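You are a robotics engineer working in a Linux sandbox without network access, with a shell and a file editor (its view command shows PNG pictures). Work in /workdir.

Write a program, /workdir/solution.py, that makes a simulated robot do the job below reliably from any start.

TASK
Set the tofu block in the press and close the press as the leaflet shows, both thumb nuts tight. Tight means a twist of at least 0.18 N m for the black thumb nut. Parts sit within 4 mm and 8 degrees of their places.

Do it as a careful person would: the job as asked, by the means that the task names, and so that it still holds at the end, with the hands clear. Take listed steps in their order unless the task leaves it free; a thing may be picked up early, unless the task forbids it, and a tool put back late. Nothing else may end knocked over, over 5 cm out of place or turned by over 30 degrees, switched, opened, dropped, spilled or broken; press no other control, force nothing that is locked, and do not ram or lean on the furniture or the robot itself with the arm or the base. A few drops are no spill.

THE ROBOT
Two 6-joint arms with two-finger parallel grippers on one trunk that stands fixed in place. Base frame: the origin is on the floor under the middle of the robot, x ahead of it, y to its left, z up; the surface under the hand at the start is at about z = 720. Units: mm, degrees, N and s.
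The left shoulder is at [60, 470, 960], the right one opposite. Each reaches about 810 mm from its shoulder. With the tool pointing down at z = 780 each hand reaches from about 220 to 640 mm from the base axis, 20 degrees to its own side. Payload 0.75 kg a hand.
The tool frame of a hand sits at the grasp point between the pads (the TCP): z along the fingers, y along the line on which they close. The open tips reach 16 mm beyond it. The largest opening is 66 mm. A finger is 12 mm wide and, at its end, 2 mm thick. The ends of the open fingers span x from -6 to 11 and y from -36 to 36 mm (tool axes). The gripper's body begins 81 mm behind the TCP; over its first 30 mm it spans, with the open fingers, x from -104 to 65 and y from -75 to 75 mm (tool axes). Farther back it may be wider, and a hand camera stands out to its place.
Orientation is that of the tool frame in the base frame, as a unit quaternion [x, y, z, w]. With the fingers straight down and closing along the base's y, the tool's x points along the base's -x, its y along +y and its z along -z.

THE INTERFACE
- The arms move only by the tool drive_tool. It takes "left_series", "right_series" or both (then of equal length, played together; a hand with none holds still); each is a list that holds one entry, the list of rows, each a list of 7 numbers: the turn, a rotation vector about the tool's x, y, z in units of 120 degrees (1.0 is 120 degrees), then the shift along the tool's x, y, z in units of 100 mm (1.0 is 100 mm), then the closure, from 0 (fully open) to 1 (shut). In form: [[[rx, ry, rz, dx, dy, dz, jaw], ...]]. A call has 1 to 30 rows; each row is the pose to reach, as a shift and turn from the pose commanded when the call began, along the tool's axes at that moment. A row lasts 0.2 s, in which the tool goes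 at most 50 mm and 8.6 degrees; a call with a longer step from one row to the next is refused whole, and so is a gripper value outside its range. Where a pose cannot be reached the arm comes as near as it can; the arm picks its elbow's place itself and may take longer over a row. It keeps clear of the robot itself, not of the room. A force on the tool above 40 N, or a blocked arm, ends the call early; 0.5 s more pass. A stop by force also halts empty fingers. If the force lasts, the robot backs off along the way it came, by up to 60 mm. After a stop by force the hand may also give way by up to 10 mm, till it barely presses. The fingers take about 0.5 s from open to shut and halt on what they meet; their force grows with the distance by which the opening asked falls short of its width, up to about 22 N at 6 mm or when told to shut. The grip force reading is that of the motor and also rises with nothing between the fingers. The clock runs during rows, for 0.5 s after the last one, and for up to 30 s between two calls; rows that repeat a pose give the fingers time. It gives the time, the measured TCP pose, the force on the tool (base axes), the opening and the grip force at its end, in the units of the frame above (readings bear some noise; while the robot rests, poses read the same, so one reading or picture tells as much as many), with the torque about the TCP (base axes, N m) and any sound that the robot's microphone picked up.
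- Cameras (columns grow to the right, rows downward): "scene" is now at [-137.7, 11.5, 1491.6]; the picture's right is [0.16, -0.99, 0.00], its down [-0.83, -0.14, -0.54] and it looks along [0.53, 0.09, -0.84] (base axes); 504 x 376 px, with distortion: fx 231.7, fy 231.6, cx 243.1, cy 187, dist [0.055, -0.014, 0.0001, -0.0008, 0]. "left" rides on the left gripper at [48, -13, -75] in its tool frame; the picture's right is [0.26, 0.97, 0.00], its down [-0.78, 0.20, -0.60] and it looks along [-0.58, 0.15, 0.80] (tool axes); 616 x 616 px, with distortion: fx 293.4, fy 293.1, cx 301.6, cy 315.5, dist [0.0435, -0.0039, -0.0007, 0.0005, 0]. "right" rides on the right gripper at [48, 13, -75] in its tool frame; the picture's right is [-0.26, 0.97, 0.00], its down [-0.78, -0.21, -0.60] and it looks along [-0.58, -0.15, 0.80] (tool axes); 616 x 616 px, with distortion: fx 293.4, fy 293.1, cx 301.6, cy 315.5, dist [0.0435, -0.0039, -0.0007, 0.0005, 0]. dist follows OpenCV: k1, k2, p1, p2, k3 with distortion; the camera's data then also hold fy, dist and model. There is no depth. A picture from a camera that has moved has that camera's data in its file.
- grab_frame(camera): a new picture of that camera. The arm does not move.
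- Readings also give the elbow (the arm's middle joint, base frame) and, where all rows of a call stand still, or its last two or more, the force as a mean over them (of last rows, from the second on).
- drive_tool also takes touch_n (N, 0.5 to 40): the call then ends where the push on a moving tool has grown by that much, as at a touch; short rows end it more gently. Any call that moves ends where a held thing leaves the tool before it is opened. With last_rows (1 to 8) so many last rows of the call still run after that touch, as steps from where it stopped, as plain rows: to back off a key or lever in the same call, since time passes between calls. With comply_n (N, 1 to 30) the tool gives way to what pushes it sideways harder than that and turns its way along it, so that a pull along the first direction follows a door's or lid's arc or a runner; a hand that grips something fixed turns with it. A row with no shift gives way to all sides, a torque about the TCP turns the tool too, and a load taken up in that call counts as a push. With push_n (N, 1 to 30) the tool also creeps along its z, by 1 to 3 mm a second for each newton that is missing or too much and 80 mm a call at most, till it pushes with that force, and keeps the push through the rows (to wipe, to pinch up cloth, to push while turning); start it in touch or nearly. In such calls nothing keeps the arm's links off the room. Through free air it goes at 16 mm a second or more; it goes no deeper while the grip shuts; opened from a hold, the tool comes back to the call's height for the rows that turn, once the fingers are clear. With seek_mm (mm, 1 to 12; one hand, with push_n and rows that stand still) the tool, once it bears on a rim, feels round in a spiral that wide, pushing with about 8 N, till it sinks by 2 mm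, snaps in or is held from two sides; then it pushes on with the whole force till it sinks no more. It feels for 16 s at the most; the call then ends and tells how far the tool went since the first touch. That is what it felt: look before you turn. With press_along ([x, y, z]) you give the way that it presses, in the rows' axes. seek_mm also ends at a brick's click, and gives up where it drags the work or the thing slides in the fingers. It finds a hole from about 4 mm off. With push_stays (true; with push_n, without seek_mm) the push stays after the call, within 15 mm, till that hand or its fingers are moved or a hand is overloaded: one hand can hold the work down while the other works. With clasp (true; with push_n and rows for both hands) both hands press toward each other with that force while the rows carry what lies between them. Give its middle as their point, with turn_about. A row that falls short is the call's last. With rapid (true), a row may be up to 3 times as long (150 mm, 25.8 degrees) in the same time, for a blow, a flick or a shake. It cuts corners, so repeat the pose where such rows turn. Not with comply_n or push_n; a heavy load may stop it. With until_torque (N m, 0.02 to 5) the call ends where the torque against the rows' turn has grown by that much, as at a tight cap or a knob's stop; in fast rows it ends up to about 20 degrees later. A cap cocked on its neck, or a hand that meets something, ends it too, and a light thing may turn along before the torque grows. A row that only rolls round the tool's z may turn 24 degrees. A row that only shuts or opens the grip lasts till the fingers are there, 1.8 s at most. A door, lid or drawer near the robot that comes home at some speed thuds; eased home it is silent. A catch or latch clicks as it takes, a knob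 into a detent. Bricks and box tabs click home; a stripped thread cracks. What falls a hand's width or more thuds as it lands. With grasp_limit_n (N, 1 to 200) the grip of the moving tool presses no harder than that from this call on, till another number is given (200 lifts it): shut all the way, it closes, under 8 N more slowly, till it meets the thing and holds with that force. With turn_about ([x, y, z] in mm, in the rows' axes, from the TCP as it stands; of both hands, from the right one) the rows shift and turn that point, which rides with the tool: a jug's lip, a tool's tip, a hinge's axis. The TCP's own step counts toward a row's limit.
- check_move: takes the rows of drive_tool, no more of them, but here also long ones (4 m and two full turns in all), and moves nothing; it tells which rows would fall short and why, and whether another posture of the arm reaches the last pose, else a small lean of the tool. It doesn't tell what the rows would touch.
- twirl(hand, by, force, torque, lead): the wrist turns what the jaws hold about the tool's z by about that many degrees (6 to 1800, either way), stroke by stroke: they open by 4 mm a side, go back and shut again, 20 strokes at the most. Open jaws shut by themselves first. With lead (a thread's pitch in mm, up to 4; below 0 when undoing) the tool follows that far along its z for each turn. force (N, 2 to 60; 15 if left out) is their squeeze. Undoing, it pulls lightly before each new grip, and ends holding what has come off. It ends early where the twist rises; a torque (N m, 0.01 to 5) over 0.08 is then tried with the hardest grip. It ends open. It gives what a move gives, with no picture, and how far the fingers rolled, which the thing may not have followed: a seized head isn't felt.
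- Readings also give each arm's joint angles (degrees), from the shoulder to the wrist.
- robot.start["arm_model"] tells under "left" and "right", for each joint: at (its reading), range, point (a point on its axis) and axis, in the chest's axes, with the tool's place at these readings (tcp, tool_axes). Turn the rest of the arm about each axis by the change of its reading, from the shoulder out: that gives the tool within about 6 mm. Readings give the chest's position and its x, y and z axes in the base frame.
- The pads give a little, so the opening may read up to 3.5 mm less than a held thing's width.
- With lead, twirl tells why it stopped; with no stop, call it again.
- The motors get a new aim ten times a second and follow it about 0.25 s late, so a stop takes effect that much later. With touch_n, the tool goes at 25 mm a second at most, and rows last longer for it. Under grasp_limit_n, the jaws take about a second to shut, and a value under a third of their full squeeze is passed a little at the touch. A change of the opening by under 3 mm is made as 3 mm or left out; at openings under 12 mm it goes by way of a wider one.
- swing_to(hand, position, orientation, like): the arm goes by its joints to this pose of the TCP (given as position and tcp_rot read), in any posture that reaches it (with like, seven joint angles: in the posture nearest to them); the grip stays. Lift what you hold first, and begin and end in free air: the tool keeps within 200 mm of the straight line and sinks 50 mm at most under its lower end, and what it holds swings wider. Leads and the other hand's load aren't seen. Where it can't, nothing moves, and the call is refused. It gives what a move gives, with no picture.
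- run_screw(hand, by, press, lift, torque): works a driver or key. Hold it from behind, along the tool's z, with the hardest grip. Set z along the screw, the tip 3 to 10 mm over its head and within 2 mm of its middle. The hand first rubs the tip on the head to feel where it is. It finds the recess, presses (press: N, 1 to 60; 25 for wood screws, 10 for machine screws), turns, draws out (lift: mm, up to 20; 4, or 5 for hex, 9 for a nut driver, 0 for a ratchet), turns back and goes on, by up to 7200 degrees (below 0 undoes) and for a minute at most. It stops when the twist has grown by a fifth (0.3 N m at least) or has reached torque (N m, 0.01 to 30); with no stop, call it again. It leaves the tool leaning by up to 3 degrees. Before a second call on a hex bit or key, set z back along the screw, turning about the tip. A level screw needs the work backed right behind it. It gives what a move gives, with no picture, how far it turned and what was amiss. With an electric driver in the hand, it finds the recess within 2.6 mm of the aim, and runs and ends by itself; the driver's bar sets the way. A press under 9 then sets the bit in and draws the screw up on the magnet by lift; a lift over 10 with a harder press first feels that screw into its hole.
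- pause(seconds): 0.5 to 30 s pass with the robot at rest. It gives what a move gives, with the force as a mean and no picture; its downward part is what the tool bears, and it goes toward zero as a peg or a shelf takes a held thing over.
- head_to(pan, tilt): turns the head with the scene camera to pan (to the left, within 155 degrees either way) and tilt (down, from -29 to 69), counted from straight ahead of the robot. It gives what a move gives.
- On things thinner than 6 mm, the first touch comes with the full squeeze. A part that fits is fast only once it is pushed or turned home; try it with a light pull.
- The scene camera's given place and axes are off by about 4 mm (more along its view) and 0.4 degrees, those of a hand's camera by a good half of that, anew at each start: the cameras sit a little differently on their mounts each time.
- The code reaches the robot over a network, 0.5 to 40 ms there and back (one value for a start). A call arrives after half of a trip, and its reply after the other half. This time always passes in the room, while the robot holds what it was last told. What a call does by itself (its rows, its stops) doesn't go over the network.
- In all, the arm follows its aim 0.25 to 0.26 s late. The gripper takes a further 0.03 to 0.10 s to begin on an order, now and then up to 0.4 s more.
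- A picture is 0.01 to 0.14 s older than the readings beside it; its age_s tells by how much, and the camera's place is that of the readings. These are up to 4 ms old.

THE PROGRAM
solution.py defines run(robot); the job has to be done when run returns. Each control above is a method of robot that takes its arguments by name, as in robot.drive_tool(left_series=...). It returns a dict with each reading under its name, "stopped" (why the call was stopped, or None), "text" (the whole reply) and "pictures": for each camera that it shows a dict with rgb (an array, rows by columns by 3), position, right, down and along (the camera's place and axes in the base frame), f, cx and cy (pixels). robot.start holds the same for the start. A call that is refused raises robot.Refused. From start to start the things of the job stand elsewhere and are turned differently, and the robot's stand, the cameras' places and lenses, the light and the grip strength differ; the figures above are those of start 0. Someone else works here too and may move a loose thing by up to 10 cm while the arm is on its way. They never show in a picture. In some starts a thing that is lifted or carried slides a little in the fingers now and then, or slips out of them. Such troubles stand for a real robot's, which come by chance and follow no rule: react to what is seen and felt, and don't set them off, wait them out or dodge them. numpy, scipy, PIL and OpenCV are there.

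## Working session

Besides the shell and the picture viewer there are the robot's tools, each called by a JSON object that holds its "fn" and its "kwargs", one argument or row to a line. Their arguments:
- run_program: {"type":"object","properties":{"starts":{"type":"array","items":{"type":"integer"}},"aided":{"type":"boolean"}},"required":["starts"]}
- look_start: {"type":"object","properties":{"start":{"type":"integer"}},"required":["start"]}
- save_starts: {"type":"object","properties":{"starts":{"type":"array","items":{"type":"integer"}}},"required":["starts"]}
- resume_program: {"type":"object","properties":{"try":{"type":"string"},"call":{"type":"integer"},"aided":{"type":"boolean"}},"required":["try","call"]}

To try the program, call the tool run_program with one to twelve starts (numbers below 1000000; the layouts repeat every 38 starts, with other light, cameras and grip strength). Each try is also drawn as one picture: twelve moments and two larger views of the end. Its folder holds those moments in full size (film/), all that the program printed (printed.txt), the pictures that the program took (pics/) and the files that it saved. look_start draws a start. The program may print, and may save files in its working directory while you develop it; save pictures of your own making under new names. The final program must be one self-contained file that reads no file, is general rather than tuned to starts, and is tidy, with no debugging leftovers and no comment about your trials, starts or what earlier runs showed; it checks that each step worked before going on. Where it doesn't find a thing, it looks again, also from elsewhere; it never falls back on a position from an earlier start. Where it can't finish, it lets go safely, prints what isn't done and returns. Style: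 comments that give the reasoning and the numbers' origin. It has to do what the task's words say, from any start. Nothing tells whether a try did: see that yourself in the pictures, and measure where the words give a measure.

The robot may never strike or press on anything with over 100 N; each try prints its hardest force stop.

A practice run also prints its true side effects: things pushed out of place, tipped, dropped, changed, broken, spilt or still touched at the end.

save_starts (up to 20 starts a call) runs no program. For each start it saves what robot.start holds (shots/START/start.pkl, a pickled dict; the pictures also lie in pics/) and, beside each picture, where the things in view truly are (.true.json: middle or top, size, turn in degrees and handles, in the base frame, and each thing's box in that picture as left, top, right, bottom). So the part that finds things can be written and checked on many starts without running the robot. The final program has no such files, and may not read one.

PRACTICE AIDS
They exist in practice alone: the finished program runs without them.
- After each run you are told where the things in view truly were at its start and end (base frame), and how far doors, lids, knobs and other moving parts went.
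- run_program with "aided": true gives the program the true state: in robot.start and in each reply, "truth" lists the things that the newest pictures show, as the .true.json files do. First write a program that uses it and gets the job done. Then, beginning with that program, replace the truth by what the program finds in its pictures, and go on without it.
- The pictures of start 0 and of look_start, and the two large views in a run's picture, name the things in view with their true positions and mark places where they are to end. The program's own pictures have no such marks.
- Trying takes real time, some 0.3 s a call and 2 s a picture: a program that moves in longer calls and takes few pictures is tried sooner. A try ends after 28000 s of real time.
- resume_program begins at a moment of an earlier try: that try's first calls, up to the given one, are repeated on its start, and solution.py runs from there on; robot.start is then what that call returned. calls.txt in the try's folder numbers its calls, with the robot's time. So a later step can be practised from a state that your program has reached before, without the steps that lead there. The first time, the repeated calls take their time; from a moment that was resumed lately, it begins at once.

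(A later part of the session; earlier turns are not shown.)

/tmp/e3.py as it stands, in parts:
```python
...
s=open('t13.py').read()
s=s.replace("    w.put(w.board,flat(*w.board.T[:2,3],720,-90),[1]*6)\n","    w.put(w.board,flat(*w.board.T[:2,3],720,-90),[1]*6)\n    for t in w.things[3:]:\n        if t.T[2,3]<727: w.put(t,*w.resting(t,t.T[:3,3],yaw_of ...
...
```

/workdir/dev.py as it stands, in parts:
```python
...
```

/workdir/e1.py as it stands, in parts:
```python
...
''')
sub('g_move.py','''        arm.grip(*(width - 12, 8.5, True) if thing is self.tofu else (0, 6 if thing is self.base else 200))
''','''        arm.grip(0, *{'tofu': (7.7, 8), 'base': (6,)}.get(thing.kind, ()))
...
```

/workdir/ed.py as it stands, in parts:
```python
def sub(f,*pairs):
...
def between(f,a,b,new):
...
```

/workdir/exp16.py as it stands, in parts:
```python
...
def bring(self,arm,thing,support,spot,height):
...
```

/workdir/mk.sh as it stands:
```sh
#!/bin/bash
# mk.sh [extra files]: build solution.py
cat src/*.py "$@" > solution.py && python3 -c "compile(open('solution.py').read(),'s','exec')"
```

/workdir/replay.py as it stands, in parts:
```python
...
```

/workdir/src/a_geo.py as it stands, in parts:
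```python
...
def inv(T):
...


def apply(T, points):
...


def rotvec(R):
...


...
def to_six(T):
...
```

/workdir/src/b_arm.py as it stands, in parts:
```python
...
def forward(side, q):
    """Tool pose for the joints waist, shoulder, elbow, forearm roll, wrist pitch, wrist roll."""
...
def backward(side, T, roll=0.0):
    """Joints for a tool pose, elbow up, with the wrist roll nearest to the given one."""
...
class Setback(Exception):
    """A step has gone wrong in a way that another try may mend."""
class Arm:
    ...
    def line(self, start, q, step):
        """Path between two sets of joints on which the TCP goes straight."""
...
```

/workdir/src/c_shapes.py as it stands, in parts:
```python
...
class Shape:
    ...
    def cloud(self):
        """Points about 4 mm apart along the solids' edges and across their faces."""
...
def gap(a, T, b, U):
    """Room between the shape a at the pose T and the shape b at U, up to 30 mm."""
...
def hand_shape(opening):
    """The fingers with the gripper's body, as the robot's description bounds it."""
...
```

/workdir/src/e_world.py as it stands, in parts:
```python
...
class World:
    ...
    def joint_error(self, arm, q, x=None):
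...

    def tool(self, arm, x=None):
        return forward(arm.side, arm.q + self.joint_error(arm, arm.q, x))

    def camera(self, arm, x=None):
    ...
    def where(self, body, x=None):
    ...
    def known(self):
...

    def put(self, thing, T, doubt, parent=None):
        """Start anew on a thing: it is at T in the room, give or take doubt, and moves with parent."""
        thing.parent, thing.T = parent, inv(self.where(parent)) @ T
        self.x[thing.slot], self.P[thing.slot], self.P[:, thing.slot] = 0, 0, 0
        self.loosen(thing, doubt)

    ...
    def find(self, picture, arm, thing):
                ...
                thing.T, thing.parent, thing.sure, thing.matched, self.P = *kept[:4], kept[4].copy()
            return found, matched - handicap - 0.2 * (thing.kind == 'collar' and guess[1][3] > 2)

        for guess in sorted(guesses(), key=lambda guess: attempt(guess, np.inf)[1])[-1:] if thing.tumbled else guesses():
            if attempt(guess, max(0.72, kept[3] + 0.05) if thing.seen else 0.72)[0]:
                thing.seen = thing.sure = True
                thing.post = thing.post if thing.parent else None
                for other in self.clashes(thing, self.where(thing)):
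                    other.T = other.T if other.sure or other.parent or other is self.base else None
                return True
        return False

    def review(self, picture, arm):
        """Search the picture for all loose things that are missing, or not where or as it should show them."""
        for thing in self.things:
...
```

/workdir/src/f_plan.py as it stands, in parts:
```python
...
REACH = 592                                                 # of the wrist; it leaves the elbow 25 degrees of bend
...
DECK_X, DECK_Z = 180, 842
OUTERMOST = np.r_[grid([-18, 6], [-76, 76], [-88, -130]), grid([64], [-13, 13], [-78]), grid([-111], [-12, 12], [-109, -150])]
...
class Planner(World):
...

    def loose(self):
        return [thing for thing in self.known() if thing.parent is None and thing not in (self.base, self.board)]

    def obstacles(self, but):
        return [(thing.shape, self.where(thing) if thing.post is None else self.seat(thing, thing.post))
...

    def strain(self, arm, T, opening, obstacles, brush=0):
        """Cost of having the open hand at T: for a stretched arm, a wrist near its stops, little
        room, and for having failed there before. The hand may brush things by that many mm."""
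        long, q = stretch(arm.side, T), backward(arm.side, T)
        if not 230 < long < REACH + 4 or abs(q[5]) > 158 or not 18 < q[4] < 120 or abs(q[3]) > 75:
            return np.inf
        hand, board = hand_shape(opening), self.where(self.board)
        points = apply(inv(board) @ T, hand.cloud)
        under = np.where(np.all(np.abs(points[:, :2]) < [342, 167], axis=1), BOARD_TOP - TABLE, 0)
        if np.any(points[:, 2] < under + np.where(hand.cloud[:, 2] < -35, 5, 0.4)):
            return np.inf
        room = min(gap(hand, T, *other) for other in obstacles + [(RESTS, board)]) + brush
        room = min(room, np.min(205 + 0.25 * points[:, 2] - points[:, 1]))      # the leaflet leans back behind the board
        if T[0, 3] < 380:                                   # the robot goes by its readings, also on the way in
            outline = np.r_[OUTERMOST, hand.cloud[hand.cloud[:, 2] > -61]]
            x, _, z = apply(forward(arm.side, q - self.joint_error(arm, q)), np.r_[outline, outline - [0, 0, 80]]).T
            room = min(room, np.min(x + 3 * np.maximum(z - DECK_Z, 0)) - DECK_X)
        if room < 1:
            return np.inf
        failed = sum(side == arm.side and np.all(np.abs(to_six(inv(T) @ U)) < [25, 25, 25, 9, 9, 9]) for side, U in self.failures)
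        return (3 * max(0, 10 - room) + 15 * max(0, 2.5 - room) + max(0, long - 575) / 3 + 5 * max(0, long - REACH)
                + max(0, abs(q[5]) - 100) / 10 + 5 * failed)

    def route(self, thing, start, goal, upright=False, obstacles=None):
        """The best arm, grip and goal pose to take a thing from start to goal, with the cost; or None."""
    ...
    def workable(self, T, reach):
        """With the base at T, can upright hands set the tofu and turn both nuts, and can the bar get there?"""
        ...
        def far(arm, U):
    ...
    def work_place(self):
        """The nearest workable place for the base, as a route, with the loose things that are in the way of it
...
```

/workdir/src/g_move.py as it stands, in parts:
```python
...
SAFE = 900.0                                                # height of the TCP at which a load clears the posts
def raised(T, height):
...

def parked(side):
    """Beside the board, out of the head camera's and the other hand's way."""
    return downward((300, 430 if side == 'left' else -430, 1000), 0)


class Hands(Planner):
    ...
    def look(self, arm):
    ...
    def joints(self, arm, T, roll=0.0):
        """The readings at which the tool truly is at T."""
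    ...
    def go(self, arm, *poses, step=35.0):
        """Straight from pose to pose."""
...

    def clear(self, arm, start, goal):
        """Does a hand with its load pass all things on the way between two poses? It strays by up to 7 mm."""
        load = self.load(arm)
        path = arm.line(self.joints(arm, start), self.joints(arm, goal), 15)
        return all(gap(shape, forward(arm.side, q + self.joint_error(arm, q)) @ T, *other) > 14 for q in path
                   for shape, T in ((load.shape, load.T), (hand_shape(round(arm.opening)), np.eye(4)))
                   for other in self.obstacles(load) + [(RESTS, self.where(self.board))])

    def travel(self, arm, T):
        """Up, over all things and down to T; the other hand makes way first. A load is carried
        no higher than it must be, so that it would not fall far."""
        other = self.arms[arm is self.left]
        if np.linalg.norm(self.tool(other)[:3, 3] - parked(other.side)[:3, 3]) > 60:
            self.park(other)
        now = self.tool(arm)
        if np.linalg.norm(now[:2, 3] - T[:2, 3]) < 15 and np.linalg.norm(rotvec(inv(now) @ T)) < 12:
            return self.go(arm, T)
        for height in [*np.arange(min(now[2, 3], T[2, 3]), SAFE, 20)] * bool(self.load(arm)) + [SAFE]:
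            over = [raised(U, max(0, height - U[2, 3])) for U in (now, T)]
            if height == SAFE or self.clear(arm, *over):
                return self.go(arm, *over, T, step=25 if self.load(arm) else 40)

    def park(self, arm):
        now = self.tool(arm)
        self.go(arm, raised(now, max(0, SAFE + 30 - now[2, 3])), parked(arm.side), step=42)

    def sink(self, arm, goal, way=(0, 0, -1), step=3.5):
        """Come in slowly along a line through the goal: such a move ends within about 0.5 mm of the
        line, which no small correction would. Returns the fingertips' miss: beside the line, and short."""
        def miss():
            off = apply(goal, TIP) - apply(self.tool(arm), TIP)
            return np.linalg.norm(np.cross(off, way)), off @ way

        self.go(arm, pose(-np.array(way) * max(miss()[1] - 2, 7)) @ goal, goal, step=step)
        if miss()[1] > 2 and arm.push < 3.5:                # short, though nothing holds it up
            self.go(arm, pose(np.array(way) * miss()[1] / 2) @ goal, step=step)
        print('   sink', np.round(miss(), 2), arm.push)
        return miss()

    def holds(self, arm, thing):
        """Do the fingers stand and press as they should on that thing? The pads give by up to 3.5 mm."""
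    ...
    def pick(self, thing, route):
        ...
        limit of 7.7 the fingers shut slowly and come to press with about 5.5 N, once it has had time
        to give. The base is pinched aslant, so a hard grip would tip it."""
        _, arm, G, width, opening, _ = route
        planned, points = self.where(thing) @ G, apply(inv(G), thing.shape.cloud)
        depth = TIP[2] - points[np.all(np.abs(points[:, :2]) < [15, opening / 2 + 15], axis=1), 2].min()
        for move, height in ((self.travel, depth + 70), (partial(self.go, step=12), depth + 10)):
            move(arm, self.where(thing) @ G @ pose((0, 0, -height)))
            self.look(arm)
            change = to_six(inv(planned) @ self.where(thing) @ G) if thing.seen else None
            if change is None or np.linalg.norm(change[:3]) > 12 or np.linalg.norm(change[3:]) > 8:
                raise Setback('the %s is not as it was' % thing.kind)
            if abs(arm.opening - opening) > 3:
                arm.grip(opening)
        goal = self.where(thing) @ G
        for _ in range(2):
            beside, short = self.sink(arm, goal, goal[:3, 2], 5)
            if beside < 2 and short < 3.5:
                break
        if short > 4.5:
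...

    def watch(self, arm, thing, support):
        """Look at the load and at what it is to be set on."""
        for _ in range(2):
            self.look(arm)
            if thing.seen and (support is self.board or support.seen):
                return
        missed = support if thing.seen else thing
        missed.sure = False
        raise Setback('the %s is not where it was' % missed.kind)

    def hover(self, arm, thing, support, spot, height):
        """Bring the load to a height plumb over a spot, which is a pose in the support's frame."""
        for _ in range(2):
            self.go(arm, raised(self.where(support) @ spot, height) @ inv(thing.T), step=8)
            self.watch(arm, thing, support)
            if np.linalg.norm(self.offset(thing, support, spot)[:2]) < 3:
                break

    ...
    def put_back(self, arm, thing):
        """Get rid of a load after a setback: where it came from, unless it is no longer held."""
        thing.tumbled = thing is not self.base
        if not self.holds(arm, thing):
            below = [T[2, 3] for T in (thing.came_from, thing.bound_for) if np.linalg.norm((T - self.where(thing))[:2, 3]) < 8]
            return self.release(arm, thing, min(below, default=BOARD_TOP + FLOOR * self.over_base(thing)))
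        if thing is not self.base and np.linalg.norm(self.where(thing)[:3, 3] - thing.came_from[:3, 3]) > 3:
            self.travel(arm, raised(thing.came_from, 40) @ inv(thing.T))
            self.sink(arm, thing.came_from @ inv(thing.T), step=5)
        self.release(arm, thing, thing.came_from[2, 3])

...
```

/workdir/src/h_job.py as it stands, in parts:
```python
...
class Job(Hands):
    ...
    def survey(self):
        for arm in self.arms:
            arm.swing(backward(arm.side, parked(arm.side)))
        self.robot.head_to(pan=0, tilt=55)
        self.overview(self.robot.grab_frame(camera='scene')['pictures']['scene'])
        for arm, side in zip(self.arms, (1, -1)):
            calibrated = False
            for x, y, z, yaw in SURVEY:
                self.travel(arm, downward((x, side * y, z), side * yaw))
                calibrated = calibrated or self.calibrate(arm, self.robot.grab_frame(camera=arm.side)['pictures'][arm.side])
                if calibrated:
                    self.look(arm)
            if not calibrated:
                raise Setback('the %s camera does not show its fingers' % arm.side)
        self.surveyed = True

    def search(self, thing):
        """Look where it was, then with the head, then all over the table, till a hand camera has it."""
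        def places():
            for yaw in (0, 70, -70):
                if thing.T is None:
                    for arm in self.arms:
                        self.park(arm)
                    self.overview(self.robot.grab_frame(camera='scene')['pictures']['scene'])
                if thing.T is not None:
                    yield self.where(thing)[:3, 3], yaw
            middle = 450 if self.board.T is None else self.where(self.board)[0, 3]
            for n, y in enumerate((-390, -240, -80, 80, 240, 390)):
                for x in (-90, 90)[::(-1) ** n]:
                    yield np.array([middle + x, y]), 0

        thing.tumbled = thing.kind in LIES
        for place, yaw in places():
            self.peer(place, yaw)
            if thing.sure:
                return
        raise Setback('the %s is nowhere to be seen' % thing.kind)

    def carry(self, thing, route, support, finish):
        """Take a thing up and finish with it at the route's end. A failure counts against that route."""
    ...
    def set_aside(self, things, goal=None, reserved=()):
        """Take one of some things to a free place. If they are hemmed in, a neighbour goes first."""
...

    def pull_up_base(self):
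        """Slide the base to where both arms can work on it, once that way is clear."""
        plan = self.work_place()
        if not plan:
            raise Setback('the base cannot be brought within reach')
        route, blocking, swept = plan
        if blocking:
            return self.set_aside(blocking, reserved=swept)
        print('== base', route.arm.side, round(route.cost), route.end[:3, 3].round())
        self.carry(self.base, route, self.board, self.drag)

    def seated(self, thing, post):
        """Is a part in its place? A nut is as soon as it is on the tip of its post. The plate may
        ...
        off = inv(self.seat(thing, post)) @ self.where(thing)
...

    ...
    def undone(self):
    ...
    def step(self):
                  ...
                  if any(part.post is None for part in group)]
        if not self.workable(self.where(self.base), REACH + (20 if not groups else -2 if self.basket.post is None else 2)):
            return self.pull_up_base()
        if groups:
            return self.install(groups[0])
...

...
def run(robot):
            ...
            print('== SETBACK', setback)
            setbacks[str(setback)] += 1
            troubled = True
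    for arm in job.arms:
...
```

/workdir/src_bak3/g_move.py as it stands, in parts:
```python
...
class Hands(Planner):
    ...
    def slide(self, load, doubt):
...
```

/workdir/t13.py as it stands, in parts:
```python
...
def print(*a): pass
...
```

```bash
cd /workdir; cat ed.py; python3 - <<'E'
from ed import *
between('g_move.py','    def clear(self, arm, start, goal):','    def park(self, arm):','''    def clear(self, arm, start, goal):
        """Does a hand with its load pass all things on the way between two poses? It strays by up to 7 mm."""
        load, hand = self.load(arm), hand_shape(round(arm.opening))
        path = [self.reached(arm, q) for q in arm.line(self.joints(arm, start), self.joints(arm, goal), 15)]
        others = self.obstacles(load) + [(self.board.shape, self.where(self.board))]
        return all(self.off_deck(arm, T, hand) > 3 and all(min(gap(load.shape, T @ load.T, *other), gap(hand, T, *other)) > 14
                                                           for other in others) for T in path)

    def travel(self, arm, T, height=SAFE):
        """Up, over all things and down to T; the other hand makes way first."""
        other = self.arms[arm is self.left]
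        if np.linalg.norm(self.tool(other)[:3, 3] - parked(other.side)[:3, 3]) > 60:
            self.park(other)
        over = [raised(U, max(0, height - U[2, 3])) for U in (self.tool(arm), T)]
        self.go(arm, *[] if plumb(*over) else over, T, step=25 if self.load(arm) else 40)

    def convey(self, arm, thing, support, spot, height):
        """Carry the load to a height over a spot, which is a pose in the support's frame. It goes in
        legs, each no higher than it must be, so that it would not fall far. A long load may swing down
        in the fingers and then catch on a post, so it is looked at before each leg."""
        for _ in range(12):
            if thing.period > 60:
                self.watch(arm, thing)
            else:
                self.look(arm)
            now, goal = self.tool(arm), raised(self.where(support) @ spot, height) @ inv(thing.T)
            if plumb(now, goal):
                return self.go(arm, goal, step=20)
            path, legs = arm.line(arm.q, self.joints(arm, goal), 10), 1 + int(np.linalg.norm((goal - now)[:2, 3]) / 110)
            end, lowest = self.reached(arm, path[(len(path) - 1) // legs]), goal[2, 3] if legs == 1 else min(now[2, 3], goal[2, 3])
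            for z in lowest + np.arange(0, 200, 12):
                start, end = raised(now, max(0, z - now[2, 3])), raised(end, z - end[2, 3])
                if z > SAFE or self.clear(arm, start, end):
                    break
            if z > now[2, 3] + 25:
                self.go(arm, start, step=25)
                continue
            self.go(arm, start, end, step=25)
            if legs == 1 and z == lowest:
                return
        raise Setback('the %s finds no way to its place' % thing.kind)

''')
sub('g_move.py','''def parked(side):''','''def plumb(T, U):
    """Does one pose lie over the other, give or take what the arm and a new look make up for?"""
    return np.linalg.norm((T - U)[:2, 3]) < 15 and np.linalg.norm(rotvec(inv(T) @ U)) < 12


def parked(side):''',
'''    def watch(self, arm, thing, support):
        """Look at the load and at what it is to be set on."""
        for _ in range(2):
            self.look(arm)
            if thing.seen and (support is self.board or support.seen):
''','''    def watch(self, arm, thing, support=None):
        """Look at the load, and at the base if it is to be set on that."""
        for _ in range(2):
            self.look(arm)
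            if thing.seen and (support is not self.base or support.seen):
''',
'''"""Bring the load to a height plumb over a spot, which is a pose in the support's frame."""''','''"""Bring the load to a height plumb over a spot."""''',
'''        self.look(arm)
        self.travel(arm, raised(self.where(support) @ spot, height) @ inv(thing.T))
        self.watch(arm, thing, support)
''','''        self.convey(arm, thing, support, spot, height)
        self.watch(arm, thing, support)
''',
'''        self.look(arm)
        self.travel(arm, raised(thing.bound_for, 30) @ inv(thing.T))
        self.look(arm)
''','''        self.convey(arm, thing, support, spot, 30)
        self.look(arm)
''',
'''            self.travel(arm, raised(thing.came_from, 40) @ inv(thing.T))
''','''            if thing.sure:
                self.convey(arm, thing, None, thing.came_from, 40)
            else:                                           # it may hang lower than it did
                self.travel(arm, raised(thing.came_from, 40) @ inv(thing.T), SAFE + 50 if thing.period > 60 else SAFE)
''',
'''            change = to_six(inv(planned) @ self.where(thing) @ G) if thing.seen else None
            if change is None or np.linalg.norm(change[:3]) > 12 or np.linalg.norm(change[3:]) > 8:
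''','''            thing.sure, change = thing.seen, thing.seen and to_six(inv(planned) @ self.where(thing) @ G)
            if not thing.seen or np.linalg.norm(change[:3]) > 12 or np.linalg.norm(change[3:]) > 8:
''')
sub('e_world.py','''    def tool(self, arm, x=None):
        return forward(arm.side, arm.q + self.joint_error(arm, arm.q, x))
''','''    def reached(self, arm, q, x=None):
        """Where the tool truly is at some readings of the joints."""
        return forward(arm.side, q + self.joint_error(arm, q, x))

    def tool(self, arm, x=None):
        return self.reached(arm, arm.q, x)
''',
'''                    other.T = other.T if other.sure or other.parent or other is self.base else None
                return True
''','''                    other.T = other.T if other.sure or other.parent or other is self.base else None
                for other in self.loose():                  # what lay there before has been pushed aside
                    if not other.seen and thing is not self.board and gap(thing.shape, self.where(thing), other.shape, self.where(other)) < -2:
                        other.sure = False
                return True
''',
'''    def put(self, thing, T, doubt, parent=None):''','''    def loose(self):
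        return [thing for thing in self.known() if thing.parent is None and thing not in (self.base, self.board)]

    def put(self, thing, T, doubt, parent=None):''')
sub('f_plan.py','''    def loose(self):
        return [thing for thing in self.known() if thing.parent is None and thing not in (self.base, self.board)]

''','',
'''    def strain(self, arm, T, opening, obstacles, brush=0):''','''    def off_deck(self, arm, T, hand):
        """Room between the robot's body and a hand at T, or on its way in. The robot goes by its readings."""
        if T[0, 3] > 380:
            return np.inf
        q, outline = backward(arm.side, T), np.r_[OUTERMOST, hand.cloud[hand.cloud[:, 2] > -61]]
        x, _, z = apply(forward(arm.side, q - self.joint_error(arm, q)), np.r_[outline, outline - [0, 0, 80]]).T
        return np.min(x + 3 * np.maximum(z - DECK_Z, 0)) - DECK_X

    def strain(self, arm, T, opening, obstacles, brush=0):''',
'''        if T[0, 3] < 380:                                   # the robot goes by its readings, also on the way in
            outline = np.r_[OUTERMOST, hand.cloud[hand.cloud[:, 2] > -61]]
            x, _, z = apply(forward(arm.side, q - self.joint_error(arm, q)), np.r_[outline, outline - [0, 0, 80]]).T
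            room = min(room, np.min(x + 3 * np.maximum(z - DECK_Z, 0)) - DECK_X)
''','''        room = min(room, self.off_deck(arm, T, hand))
''')
between('h_job.py','    def pull_up_base(self):','    def seated(','''    def pull_up_base(self, route, blocking, swept):
        """Slide the base to where both arms can work on it, once that way is clear."""
        if blocking:
            return self.set_aside(blocking, reserved=swept)
        print('== base', route.arm.side, round(route.cost), route.end[:3, 3].round())
        self.carry(self.base, route, self.board, self.drag)

''')
sub('h_job.py','''        if not self.workable(self.where(self.base), REACH + (20 if not groups else -2 if self.basket.post is None else 2)):
            return self.pull_up_base()
''','''        reach = REACH + (20 if not groups else -2 if self.basket.post is None else 2)      # the fuller, the less it is moved
        plan = not self.workable(self.where(self.base), reach) and self.work_place()
        if plan:
            return self.pull_up_base(*plan)
''',
'''            setbacks[str(setback)] += 1
''','''            setbacks[str(setback), len(job.undone())] += 2 if 'nowhere' in str(setback) else 1      # a whole search is thorough
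''')
E
./mk.sh; grep -n "travel(" src/*.py; awk '/^-- call 1[0-9][0-9] /{p=1} p' runs/035_start15/out.txt | grep -A14 "DROP" | cut -c1-220 | tail -42
```

```text
def sub(f,*pairs):
    f='src/'+f if not f.endswith('devlog.py') else f
    s=open(f).read()
    for a,b in zip(pairs[::2],pairs[1::2]):
        assert s.count(a)==1,(f,a,s.count(a)); s=s.replace(a,b)
    open(f,'w').write(s)
def between(f,a,b,new):
    f='src/'+f
    s=open(f).read(); assert s.count(a)==1,(a,s.count(a)); i=s.index(a); j=s.index(b,i) if b else len(s); open(f,'w').write(s[:i]+new+s[j:])
src/g_move.py:62:    def travel(self, arm, T, height=SAFE):
src/g_move.py:257:                self.travel(arm, raised(thing.came_from, 40) @ inv(thing.T), SAFE + 50 if thing.period > 60 else SAFE)
src/g_move.py:271:        self.travel(arm, T)
src/h_job.py:35:                self.travel(arm, downward((x, side * y, z), side * yaw))
src/h_job.py:198:        self.travel(arm, raised(over(0), 45))
== DROP collar from [ 303. -172.  884.] tilt 49
== SETBACK dropped 1
   [128] sound ['heard: thud']
  pic45 [133] r z948 base0.78 boar0.68 bar0.98 plat0.66 bask0.88 nut0.90 nut0.93 || collar est [ 303. -172.  734.    0.] true [[-89, -206, 57, 90], [265, 176, 734, 0]]
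-- call 135 t 243.6
== search collar
  pic46 [140] l z913 base0.94 boar0.76 bar0.90 plat0.52! bask0.91 nut0.88 nut0.86 coll0.81 coll-0.13! || collar est [266. 179. 741.  90.] true [[265, 176, 734, 0]]
  pic47 [142] l z915 base0.91 boar0.80 bar0.91 plat0.64 bask1.00 nut0.82 nut0.79 coll0.82 coll-0.15! || collar est [266. 179. 741.  90.] true [[265, 176, 734, 0]]
  pic48 [145] l z914 base0.97 bar0.90 plat0.59! bask1.00 nut0.99 nut0.92 coll0.85 coll-0.32! || collar est [266. 179. 741.  90.] true [[265, 176, 734, 0]]
  pic49 [149] r z913 boar0.87 || collar est [266. 179. 741.  90.] true [[265, 176, 734, 0]]
  pic50 [151] r z912 boar1.00 || collar est [266. 179. 741.  90.] true [[265, 176, 734, 0]]
  pic51 [153] r z915 boar0.96 || collar est [266. 179. 741.  90.] true [[265, 176, 734, 0]]
  pic52 [155] r z916 base0.76 boar0.87 bar0.93 plat0.67 bask0.87 || collar est [266. 179. 741.  90.] true [[265, 176, 734, 0]]
  pic53 [157] r z916 base0.80 boar0.87 bar0.95 plat0.50! bask0.89 nut0.94 nut0.91 || collar est [266. 179. 741.  90.] true [[265, 176, 734, 0]]
  pic54 [159] r z912 base0.99 boar0.96 nut0.73 nut0.81 || collar est [266. 179. 741.  90.] true [[265, 176, 734, 0]]
--
== DROP collar from [337. 116. 885.] tilt 16
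== SETBACK dropped 2
  pic108 [299] l z960 base0.93 boar0.67 bar0.94 plat0.68 bask0.99 nut0.90 nut0.74 coll0.11! || collar est [337. 116. 734.   0.] true [[307, 139, 734, 0]] || collar est None true [[307, 139, 734, 0]]
-- call 303 t 730.1
== search collar
  pic109 [308] l z915 base0.92 boar0.84 bar0.99 plat0.62 bask0.99 nut0.87 coll0.87 coll-0.24! || collar est [307. 138. 734.   0.] true [[307, 139, 734, 0]] || collar est [310. 143. 741.  90.] true [[307, 139, 734, 0]]
  pic110 [310] l z914 base0.96 boar0.81 bar0.99 plat0.52! bask0.98 nut0.89 nut0.74 coll0.89 coll-0.20! || collar est [307. 138. 734.   0.] true [[307, 139, 734, 0]] || collar est [310. 143. 741.  90.] true [[307, 139, 73
  pic111 [313] l z914 base0.96 bar0.97 plat0.63 bask0.99 nut0.97 nut0.94 coll0.88 coll-0.16! || collar est [307. 138. 734.   0.] true [[307, 139, 734, 0]] || collar est [310. 143. 741.  90.] true [[307, 139, 734, 0]]
  pic112 [317] r z914 boar0.85 || collar est [307. 138. 734.   0.] true [[307, 139, 734, 0]] || collar est [310. 143. 741.  90.] true [[307, 139, 734, 0]]
  pic113 [319] r z913 boar1.00 || collar est [307. 138. 734.   0.] true [[307, 139, 734, 0]] || collar est [310. 143. 741.  90.] true [[307, 139, 734, 0]]
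  pic114 [321] r z915 boar0.97 || collar est [307. 138. 734.   0.] true [[307, 139, 734, 0]] || collar est [310. 143. 741.  90.] true [[307, 139, 734, 0]]
  pic115 [323] r z916 base0.76 boar0.85 bar0.94 plat0.69 bask0.82 || collar est [307. 139. 734.   0.] true [[307, 139, 734, 0]] || collar est [310. 143. 741.  90.] true [[307, 139, 734, 0]]
  pic116 [325] r z913 base0.84 boar0.87 bar0.97 plat0.63 bask0.90 nut0.90 nut0.90 coll0.79 coll-0.19! || collar est [307. 138. 734.   0.] true [[307, 139, 734, 0]] || collar est [310. 143. 741.  90.] true [[307, 139, 734
  pic117 [327] r z913 base1.00 boar0.96 nut0.75 nut0.83 || collar est [307. 138. 734.   0.] true [[307, 139, 734, 0]] || collar est [310. 143. 741.  90.] true [[307, 139, 734, 0]]
  pic118 [330] l z914 base0.99 boar0.99 bar0.84 plat0.80 bask0.94 nut0.70 || collar est [307. 138. 734.   0.] true [[307, 139, 734, 0]] || collar est [310. 143. 741.  90.] true [[307, 139, 734, 0]]
```

```bash
cd /workdir; python3 - <<'E'
from ed import *
sub('g_move.py','''self.go(arm, *[] if plumb(*over) else over, T, step''','''self.go(arm, *([] if plumb(*over) else over), T, step''')
E
cat t13.py
```

```text
exec(open("dev.py").read()); exec(open("replay.py").read().replace("from dev import *",""))
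import json
class Dry(Job):
    def pick(s,t,r): arm,G=r.arm,r.grip; s.log+=' %s%s'%(t.kind[:4],arm.side[0].upper())+('/%.0f'%(180-tilt_of(G)) if tilt_of(G)<179 else ''); s.held=t
    def place(s,arm,t,support,spot,entry=0):
        s.put(t,s.where(support)@spot,[1]*6,None if support is s.board else support)
        if not entry: s.log+='>%s'%s.where(t)[:3,3].round()
    def start_nut(s,arm,t,b,spot): s.place(arm,t,s.base,spot,1)
    def drag(s,arm,t,sup,spot): s.base.T=s.where(sup)@spot; s.log+='>%s'%s.base.T[:2,3].round()
    def go(s,arm,T,**k): s.base.T=T@s.base.T; s.log+='>%s'%s.base.T[:2,3].round()
    def release(s,*a): pass
    def screw(s,*a,**k): return False
def world(n):
    w=Dry(Fake(n)); tr=[]; w.surveyed=True; w.log=str(n)
    for f in glob.glob(f'shots/{n}/pics/*.true.json'):
        t=json.load(open(f)); tr.append(dict(truth=t if isinstance(t,list) else t['things']))
    for t,P in match(w,alltruth(tr)).items(): w.put(t,P,[1]*6); t.sure=True
    for t in w.things:
        if t.T is None: w.put(t,flat(575,-417,720,0),[1]*6); t.sure=True
    w.put(w.board,flat(*w.board.T[:2,3],720,-90),[1]*6)
    for t in w.things[3:]:
        if t.T[2,3]<727: w.put(t,*w.resting(t,t.T[:3,3],yaw_of(t.T))[-1])
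    return w
import builtins
def print(*a): pass
def go(n):
    w=world(n); t0=time.time()
    try:
        for k in range(30):
            if w.step() is False: break
        else: w.log+=' LOOP'
    except Setback as e: w.log+=' FAIL '+str(e)
    return w.log+' %.0fs'%(time.time()-t0)
if __name__=='__main__':
    from multiprocessing import Pool
    for r in Pool(2).map(go,eval(sys.argv[1]),1): builtins.print(r)
```

```bash
cd /workdir; export OMP_NUM_THREADS=1 OPENBLAS_NUM_THREADS=1; cat > t52.py <<'E'
__name__='x'; exec(open('t13.py').read())
class Dry(Dry):
    def pick(s,t,r):
        arm,G=r.arm,r.grip; s.log+='\n   %s%s'%(t.kind[:4],arm.side[0].upper()); T=s.where(t)
        arm.q=s.joints(arm,T@G); arm.opening=r.width; s.put(t,T,[1]*6,arm); t.came_from=T
    def look(s,arm):
        for t in s.things: t.seen=True
    def go(s,arm,*poses,**k):
        for T in poses: arm.q=s.joints(arm,T)
        t=s.load(arm); s.log+=' %d:%d'%(np.linalg.norm((s.where(t)-t.came_from)[:2,3]),s.where(t)[2,3]-729)
    def place(s,arm,t,support,spot,entry=0):
        t0=time.process_time(); s.bring(arm,t,support,spot,entry+30); s.log+=' (%.1fs)'%(time.process_time()-t0)
        s.put(t,s.where(support)@spot,[1]*6,None if support is s.board else support)
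    def start_nut(s,arm,t,b,spot): s.place(arm,t,s.base,spot,10)
    def drag(s,arm,t,sup,spot): s.put(t,s.where(sup)@spot,[1]*6)
from multiprocessing import Pool
for n in eval(sys.argv[1]): builtins.print(go(n))
E
python3 t52.py "[0,6,13,26,33]"
```

```text
0
   baseL
   baskL 0:29 117:42 117:129 236:129 236:45 (0.1s)
   tofuL 0:29 105:29 105:125 211:131 309:119 309:82 (0.2s)
   platL 0:29 0:77 85:77 85:131 161:118 161:83 (0.1s)
   barR 0:40 0:124 77:124 155:124 233:137 (0.1s)
   collR 0:21 111:33 223:33 223:137 326:137 (0.1s)
   collR 0:30 97:28 97:112 200:111 292:124 384:136 (0.2s)
   nutR 0:30 90:30 171:30 171:136 252:137 (0.1s)
   nutL 0:29 0:65 99:65 99:137 189:137 (0.1s) 12s
6
   baseL
   baskL 0:30 0:125 176:129 261:117 261:44 (0.3s)
   tofuL 0:30 106:30 106:126 213:119 319:131 319:83 (0.2s)
   platL 0:30 0:78 88:78 88:131 168:119 168:83 (0.2s)
   barR 0:39 0:99 116:98 116:135 233:136 (0.2s)
   collR 0:30 0:137 93:137 (0.0s)
   collL 0:29 79:29 150:53 150:137 220:137 (0.1s)
   nutR 0:21 112:32 220:32 220:137 327:137 (0.1s)
   nutR 0:30 79:42 79:78 164:78 239:30 (0.1s)
   nutL 0:30 0:78 92:77 92:137 175:137 (0.1s) 11s
13
   baskL 0:30 0:126 82:129 161:129 232:117 232:44 (0.2s)
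   tofuL 0:30 93:30 93:125 187:131 272:119 272:82 (0.2s)
   platL 0:30 0:66 87:78 87:119 165:119 165:82 (0.1s)
   barL 0:39 0:123 76:123 153:135 230:137 (0.1s)
   collR 0:30 94:28 190:52 190:135 277:137 (0.1s)
   collL 0:30 114:53 114:101 223:101 223:136 332:137 (0.1s)
   nutR 0:30 43:29 (0.0s)
   nutL 0:30 90:42 90:102 177:102 177:137 254:137 (0.2s)
   nutR 0:29 87:29 174:30 (0.0s)
   nutL 0:30 0:66 68:78 68:137 128:136 (0.1s) 4s
26
   platL 0:30 103:30 200:54 200:30 (0.1s)
   collL 0:29 76:29 143:30 (0.0s)
   baseL
   baskL 0:30 88:42 88:125 176:129 264:129 264:45 (0.2s)
   tofuL 0:30 0:126 105:131 211:119 211:83 (0.2s)
   platL 0:30 0:125 97:119 193:119 193:83 (0.2s)
   barR 0:40 113:39 113:75 218:75 218:136 322:137 (0.1s)
   collR 0:30 77:42 77:137 146:137 (0.0s)
   collL 0:29 0:136 67:136 (0.1s)
   nutR 0:30 0:126 67:128 135:117 (0.1s)
   nutL 0:117 75:137 (0.0s)
   nutR 0:30 95:29 95:113 186:113 278:129 278:117 (0.2s)
   nutL 0:117 54:137 (0.0s) 16s
33
   baseL
   baskL 0:30 95:41 95:125 181:129 267:129 267:45 (0.1s)
   tofuL 0:29 96:41 96:125 183:119 270:131 270:83 (0.2s)
   platL 0:29 0:77 86:77 86:131 163:118 163:83 (0.1s)
   barR 0:40 0:124 77:124 155:124 233:137 (0.1s)
   collR 0:30 89:30 169:30 169:137 250:137 (0.1s)
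   collR 0:29 100:28 198:39 198:99 301:100 301:135 393:136 (0.2s)
   nutR 0:21 94:20 183:20 272:32 272:137 360:136 (0.1s)
   nutL 0:30 101:30 101:137 194:137 (0.1s) 11s
```

```bash
cd /workdir; export OMP_NUM_THREADS=1 OPENBLAS_NUM_THREADS=1; python3 - <<'E'
from ed import *
sub('g_move.py','''        """Does a hand with its load pass all things on the way between two poses? It strays by up to 7 mm."""
        load, hand = self.load(arm), hand_shape(round(arm.opening))
''','''        """Does a hand with its load pass all things on the way between two poses? It strays by up to
        7 mm, and a long load may dip by 8 more with a small slide."""
        load, hand = self.load(arm), hand_shape(round(arm.opening))
''','''        return all(self.off_deck(arm, T, hand) > 3 and all(min(gap(load.shape, T @ load.T, *other), gap(hand, T, *other)) > 14
                                                           for other in others) for T in path)
''','''        return all(self.off_deck(arm, T, hand) > 3 for T in path) and all(
            min(gap(load.shape, T @ load.T, *other) - 8 * (load.period > 60), gap(hand, T, *other)) > 14 for T in path for other in others)
''')
E
./mk.sh devlog.py; tail -3 o1.txt o2.txt; (timeout 560 python3 t41.py 0 2 > n1.txt 2>&1 &  timeout 560 python3 t41.py 1 2 > n2.txt 2>&1; wait); tail -n1 n1.txt n2.txt; grep -h "BAD\|GHOST" n1.txt n2.txt
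```

```text
==> n1.txt <==
031_start11 collar 65 vis 1  BAD d[-2.  0.  2.] tilt 24/42 m0.86 5s;

==> n2.txt <==
031_start11 collar 66 vis 1  BAD d[-1. -0.  0.] tilt 27/42 m0.99 6s;
031_start11 collar 65 vis 1  BAD d[-2.  0.  2.] tilt 24/42 m0.86 5s;
032_start14 nut 102 vis 1  BAD d[0. 2. 4.] tilt 178/180 m0.85 13s; none
031_start11 collar 66 vis 1  BAD d[-1. -0.  0.] tilt 27/42 m0.99 6s;tail: option used in invalid context -- 3
```

```bash
cd /workdir; pgrep -af t41; wc -l n1.txt n2.txt o1.txt o2.txt; cat n1.txt n2.txt | sort | cut -c1-130; grep -n "8 \* (load.period" src/g_move.py; tail -n 3 solution.py
```

```text
  33 n1.txt
  34 n2.txt
  64 o1.txt
  31 o2.txt
 162 total
031_start1 basket 23 vis 1  ok d[ 0. -1.  0.] tilt 20/20 m0.95 18s;
031_start1 basket 24 vis 1  ok d[ 0. -1. -0.] tilt 20/20 m0.99 19s;
031_start1 basket 25 vis 1  ok d[ 0. -0. -0.] tilt 20/20 m0.99 18s;
031_start1 basket 26 vis 1  none
031_start1 basket 27 vis 0  none
031_start1 basket 28 vis 0  none
031_start1 basket 30 vis 0  none
031_start1 basket 33 vis 1  ok d[ 1. -0. -0.] tilt 20/20 m0.99 16s;
031_start11 collar 64 vis 0  none
031_start11 collar 65 vis 1  BAD d[-2.  0.  2.] tilt 24/42 m0.86 5s;
031_start11 collar 66 vis 1  BAD d[-1. -0.  0.] tilt 27/42 m0.99 6s;
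031_start5 nut 101 vis 2  ok d[-0. -0.  2.] tilt 0/0 m0.91 12s; ok d[-1.  0.  2.] tilt 177/180 m0.87 12s;
031_start5 nut 102 vis 2  ok d[-0. -0.  2.] tilt 0/0 m0.96 14s; ok d[-0.  0.  1.] tilt 179/180 m0.92 16s;
031_start5 nut 103 vis 2  ok d[-0.  0.  1.] tilt 179/180 m0.89 18s; none
031_start5 nut 104 vis 1  ok d[0. 0. 1.] tilt 179/180 m0.84 16s; none
031_start5 nut 105 vis 2  ok d[ 0. -0.  2.] tilt 0/0 m0.96 14s; ok d[ 0. -0.  1.] tilt 179/180 m0.89 13s;
031_start5 nut 107 vis 1  ok d[-0.  0.  2.] tilt 179/180 m0.85 16s; none
032_start14 nut 102 vis 1  BAD d[0. 2. 4.] tilt 178/180 m0.85 13s; none
032_start14 nut 103 vis 1  ok d[ 0. -0.  0.] tilt 180/180 m0.85 12s; none
032_start14 nut 107 vis 1  none
032_start14 nut 108 vis 1  ok d[ 1. -0. -1.] tilt 91/90 m0.90 16s; none
032_start14 nut 113 vis 1  ok d[ 0. -0.  1.] tilt 0/0 m0.81 13s; none
032_start14 nut 119 vis 0  none
032_start14 nut 120 vis 1  ok d[ 1.  1. -0.] tilt 90/90 m0.82 14s;
032_start14 nut 97 vis 1  ok d[ 0. -1.  1.] tilt 0/0 m0.96 13s; none
032_start14 nut 98 vis 1  ok d[ 1. -0.  1.] tilt 92/90 m0.86 15s; none
032_start14 nut 99 vis 1  ok d[ 1. -1.  1.] tilt 0/0 m0.82 13s; none
032_start14 plate 49 vis 1  ok d[ 1. -0. -1.] tilt 14/15 m0.96 12s;
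032_start14 plate 50 vis 1  ok d[1. 0. 0.] tilt 14/15 m0.96 13s;
032_start14 plate 51 vis 1  ok d[ 1.  0. -0.] tilt 14/15 m0.97 16s;
032_start17 basket 16 vis 1  none
032_start17 basket 17 vis 1  ok d[-1. -0. -0.] tilt 13/13 m0.99 19s;
032_start17 basket 18 vis 1  ok d[-1. -0.  0.] tilt 13/13 m0.98 19s;
032_start17 nut 100 vis 1  ok d[ 0. -0.  2.] tilt 0/0 m0.91 15s; none
032_start17 nut 101 vis 1  ok d[-0. -0.  2.] tilt 0/0 m0.89 13s; ok d[0. 0. 1.] tilt 179/180 m0.84 12s;
032_start17 nut 102 vis 1  ok d[ 0. -0.  1.] tilt 0/0 m0.78 16s; none
032_start17 nut 108 vis 1  ok d[0. 0. 1.] tilt 0/0 m0.79 17s; none
032_start17 nut 113 vis 2  ok d[-0. -1.  1.] tilt 0/0 m0.96 12s; ok d[0. 0. 1.] tilt 180/180 m0.85 12s;
032_start17 nut 120 vis 0  none
032_start17 nut 121 vis 1  ok d[-0. -0.  0.] tilt 180/180 m0.85 13s;
032_start17 nut 125 vis 1  ok d[ 1. -1. -1.] tilt 90/90 m0.80 16s;
032_start17 nut 126 vis 1  ok d[-1. -1. -2.] tilt 90/90 m0.78 18s;
032_start19 bar 61 vis 1  ok d[-0. -1.  3.] tilt 13/8 m0.89 5s;
032_start19 bar 62 vis 1  ok d[-0. -0.  0.] tilt 8/8 m0.93 6s;
032_start19 bar 63 vis 1  ok d[-1. -1.  1.] tilt 9/8 m0.86 5s;
032_start19 basket 27 vis 1  ok d[-0. -1.  0.] tilt 11/11 m0.97 19s;
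032_start19 basket 28 vis 1  none
032_start19 collar 74 vis 1  ok d[-0.  0.  2.] tilt 90/90 m0.88 3s; none
032_start19 collar 75 vis 1  ok d[ 0. -0.  1.] tilt 0/0 m0.87 3s; none
032_start19 collar 76 vis 1  ok d[ 0. -0.  1.] tilt 0/0 m0.87 3s; none
032_start19 collar 77 vis 1  ok d[ 0. -0.  1.] tilt 0/0 m0.85 3s; none
032_start19 collar 78 vis 0  none
032_start19 collar 79 vis 0  none
032_start19 collar 80 vis 1  none
032_start19 collar 81 vis 1  none
032_start19 collar 82 vis 2  ok d[-1.  0.  2.] tilt 89/90 m0.91 3s; ok d[-0. -0.  1.] tilt 0/0 m0.76 2s;
032_start19 collar 83 vis 2  ok d[-0. -0.  1.] tilt 0/0 m0.93 6s; none
032_start19 collar 84 vis 1  ok d[-0. -0.  1.] tilt 0/0 m0.97 4s; none
032_start19 collar 86 vis 1  ok d[-0.  0.  1.] tilt 0/0 m0.83 2s; none
032_start19 collar 87 vis 1  ok d[-0. -0.  1.] tilt 0/0 m0.79 4s; none
032_start19 collar 88 vis 1  ok d[ 0. -0.  1.] tilt 0/0 m0.86 3s; none
032_start19 collar 89 vis 1  none
032_start19 collar 92 vis 1  none
032_start19 collar 93 vis 1  none
032_start19 collar 94 vis 2  ok d[-1.  0.  2.] tilt 89/90 m0.89 3s; ok d[-0.  0.  1.] tilt 0/0 m0.79 3s;
032_start19 collar 97 vis 1  ok d[-0.  0.  1.] tilt 0/0 m0.89 3s; ok d[-1.  1.  2.] tilt 89/90 m0.89 3s;
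032_start19 collar 98 vis 1  ok d[-0. -0.  1.] tilt 0/0 m0.92 6s; none
61:            min(gap(load.shape, T @ load.T, *other) - 8 * (load.period > 60), gap(hand, T, *other)) > 14 for T in path for other in others)
def step(self):
    checkpoint(self,str(self.robot.n),quiet=True); return _step(self)
Job.step=step
```

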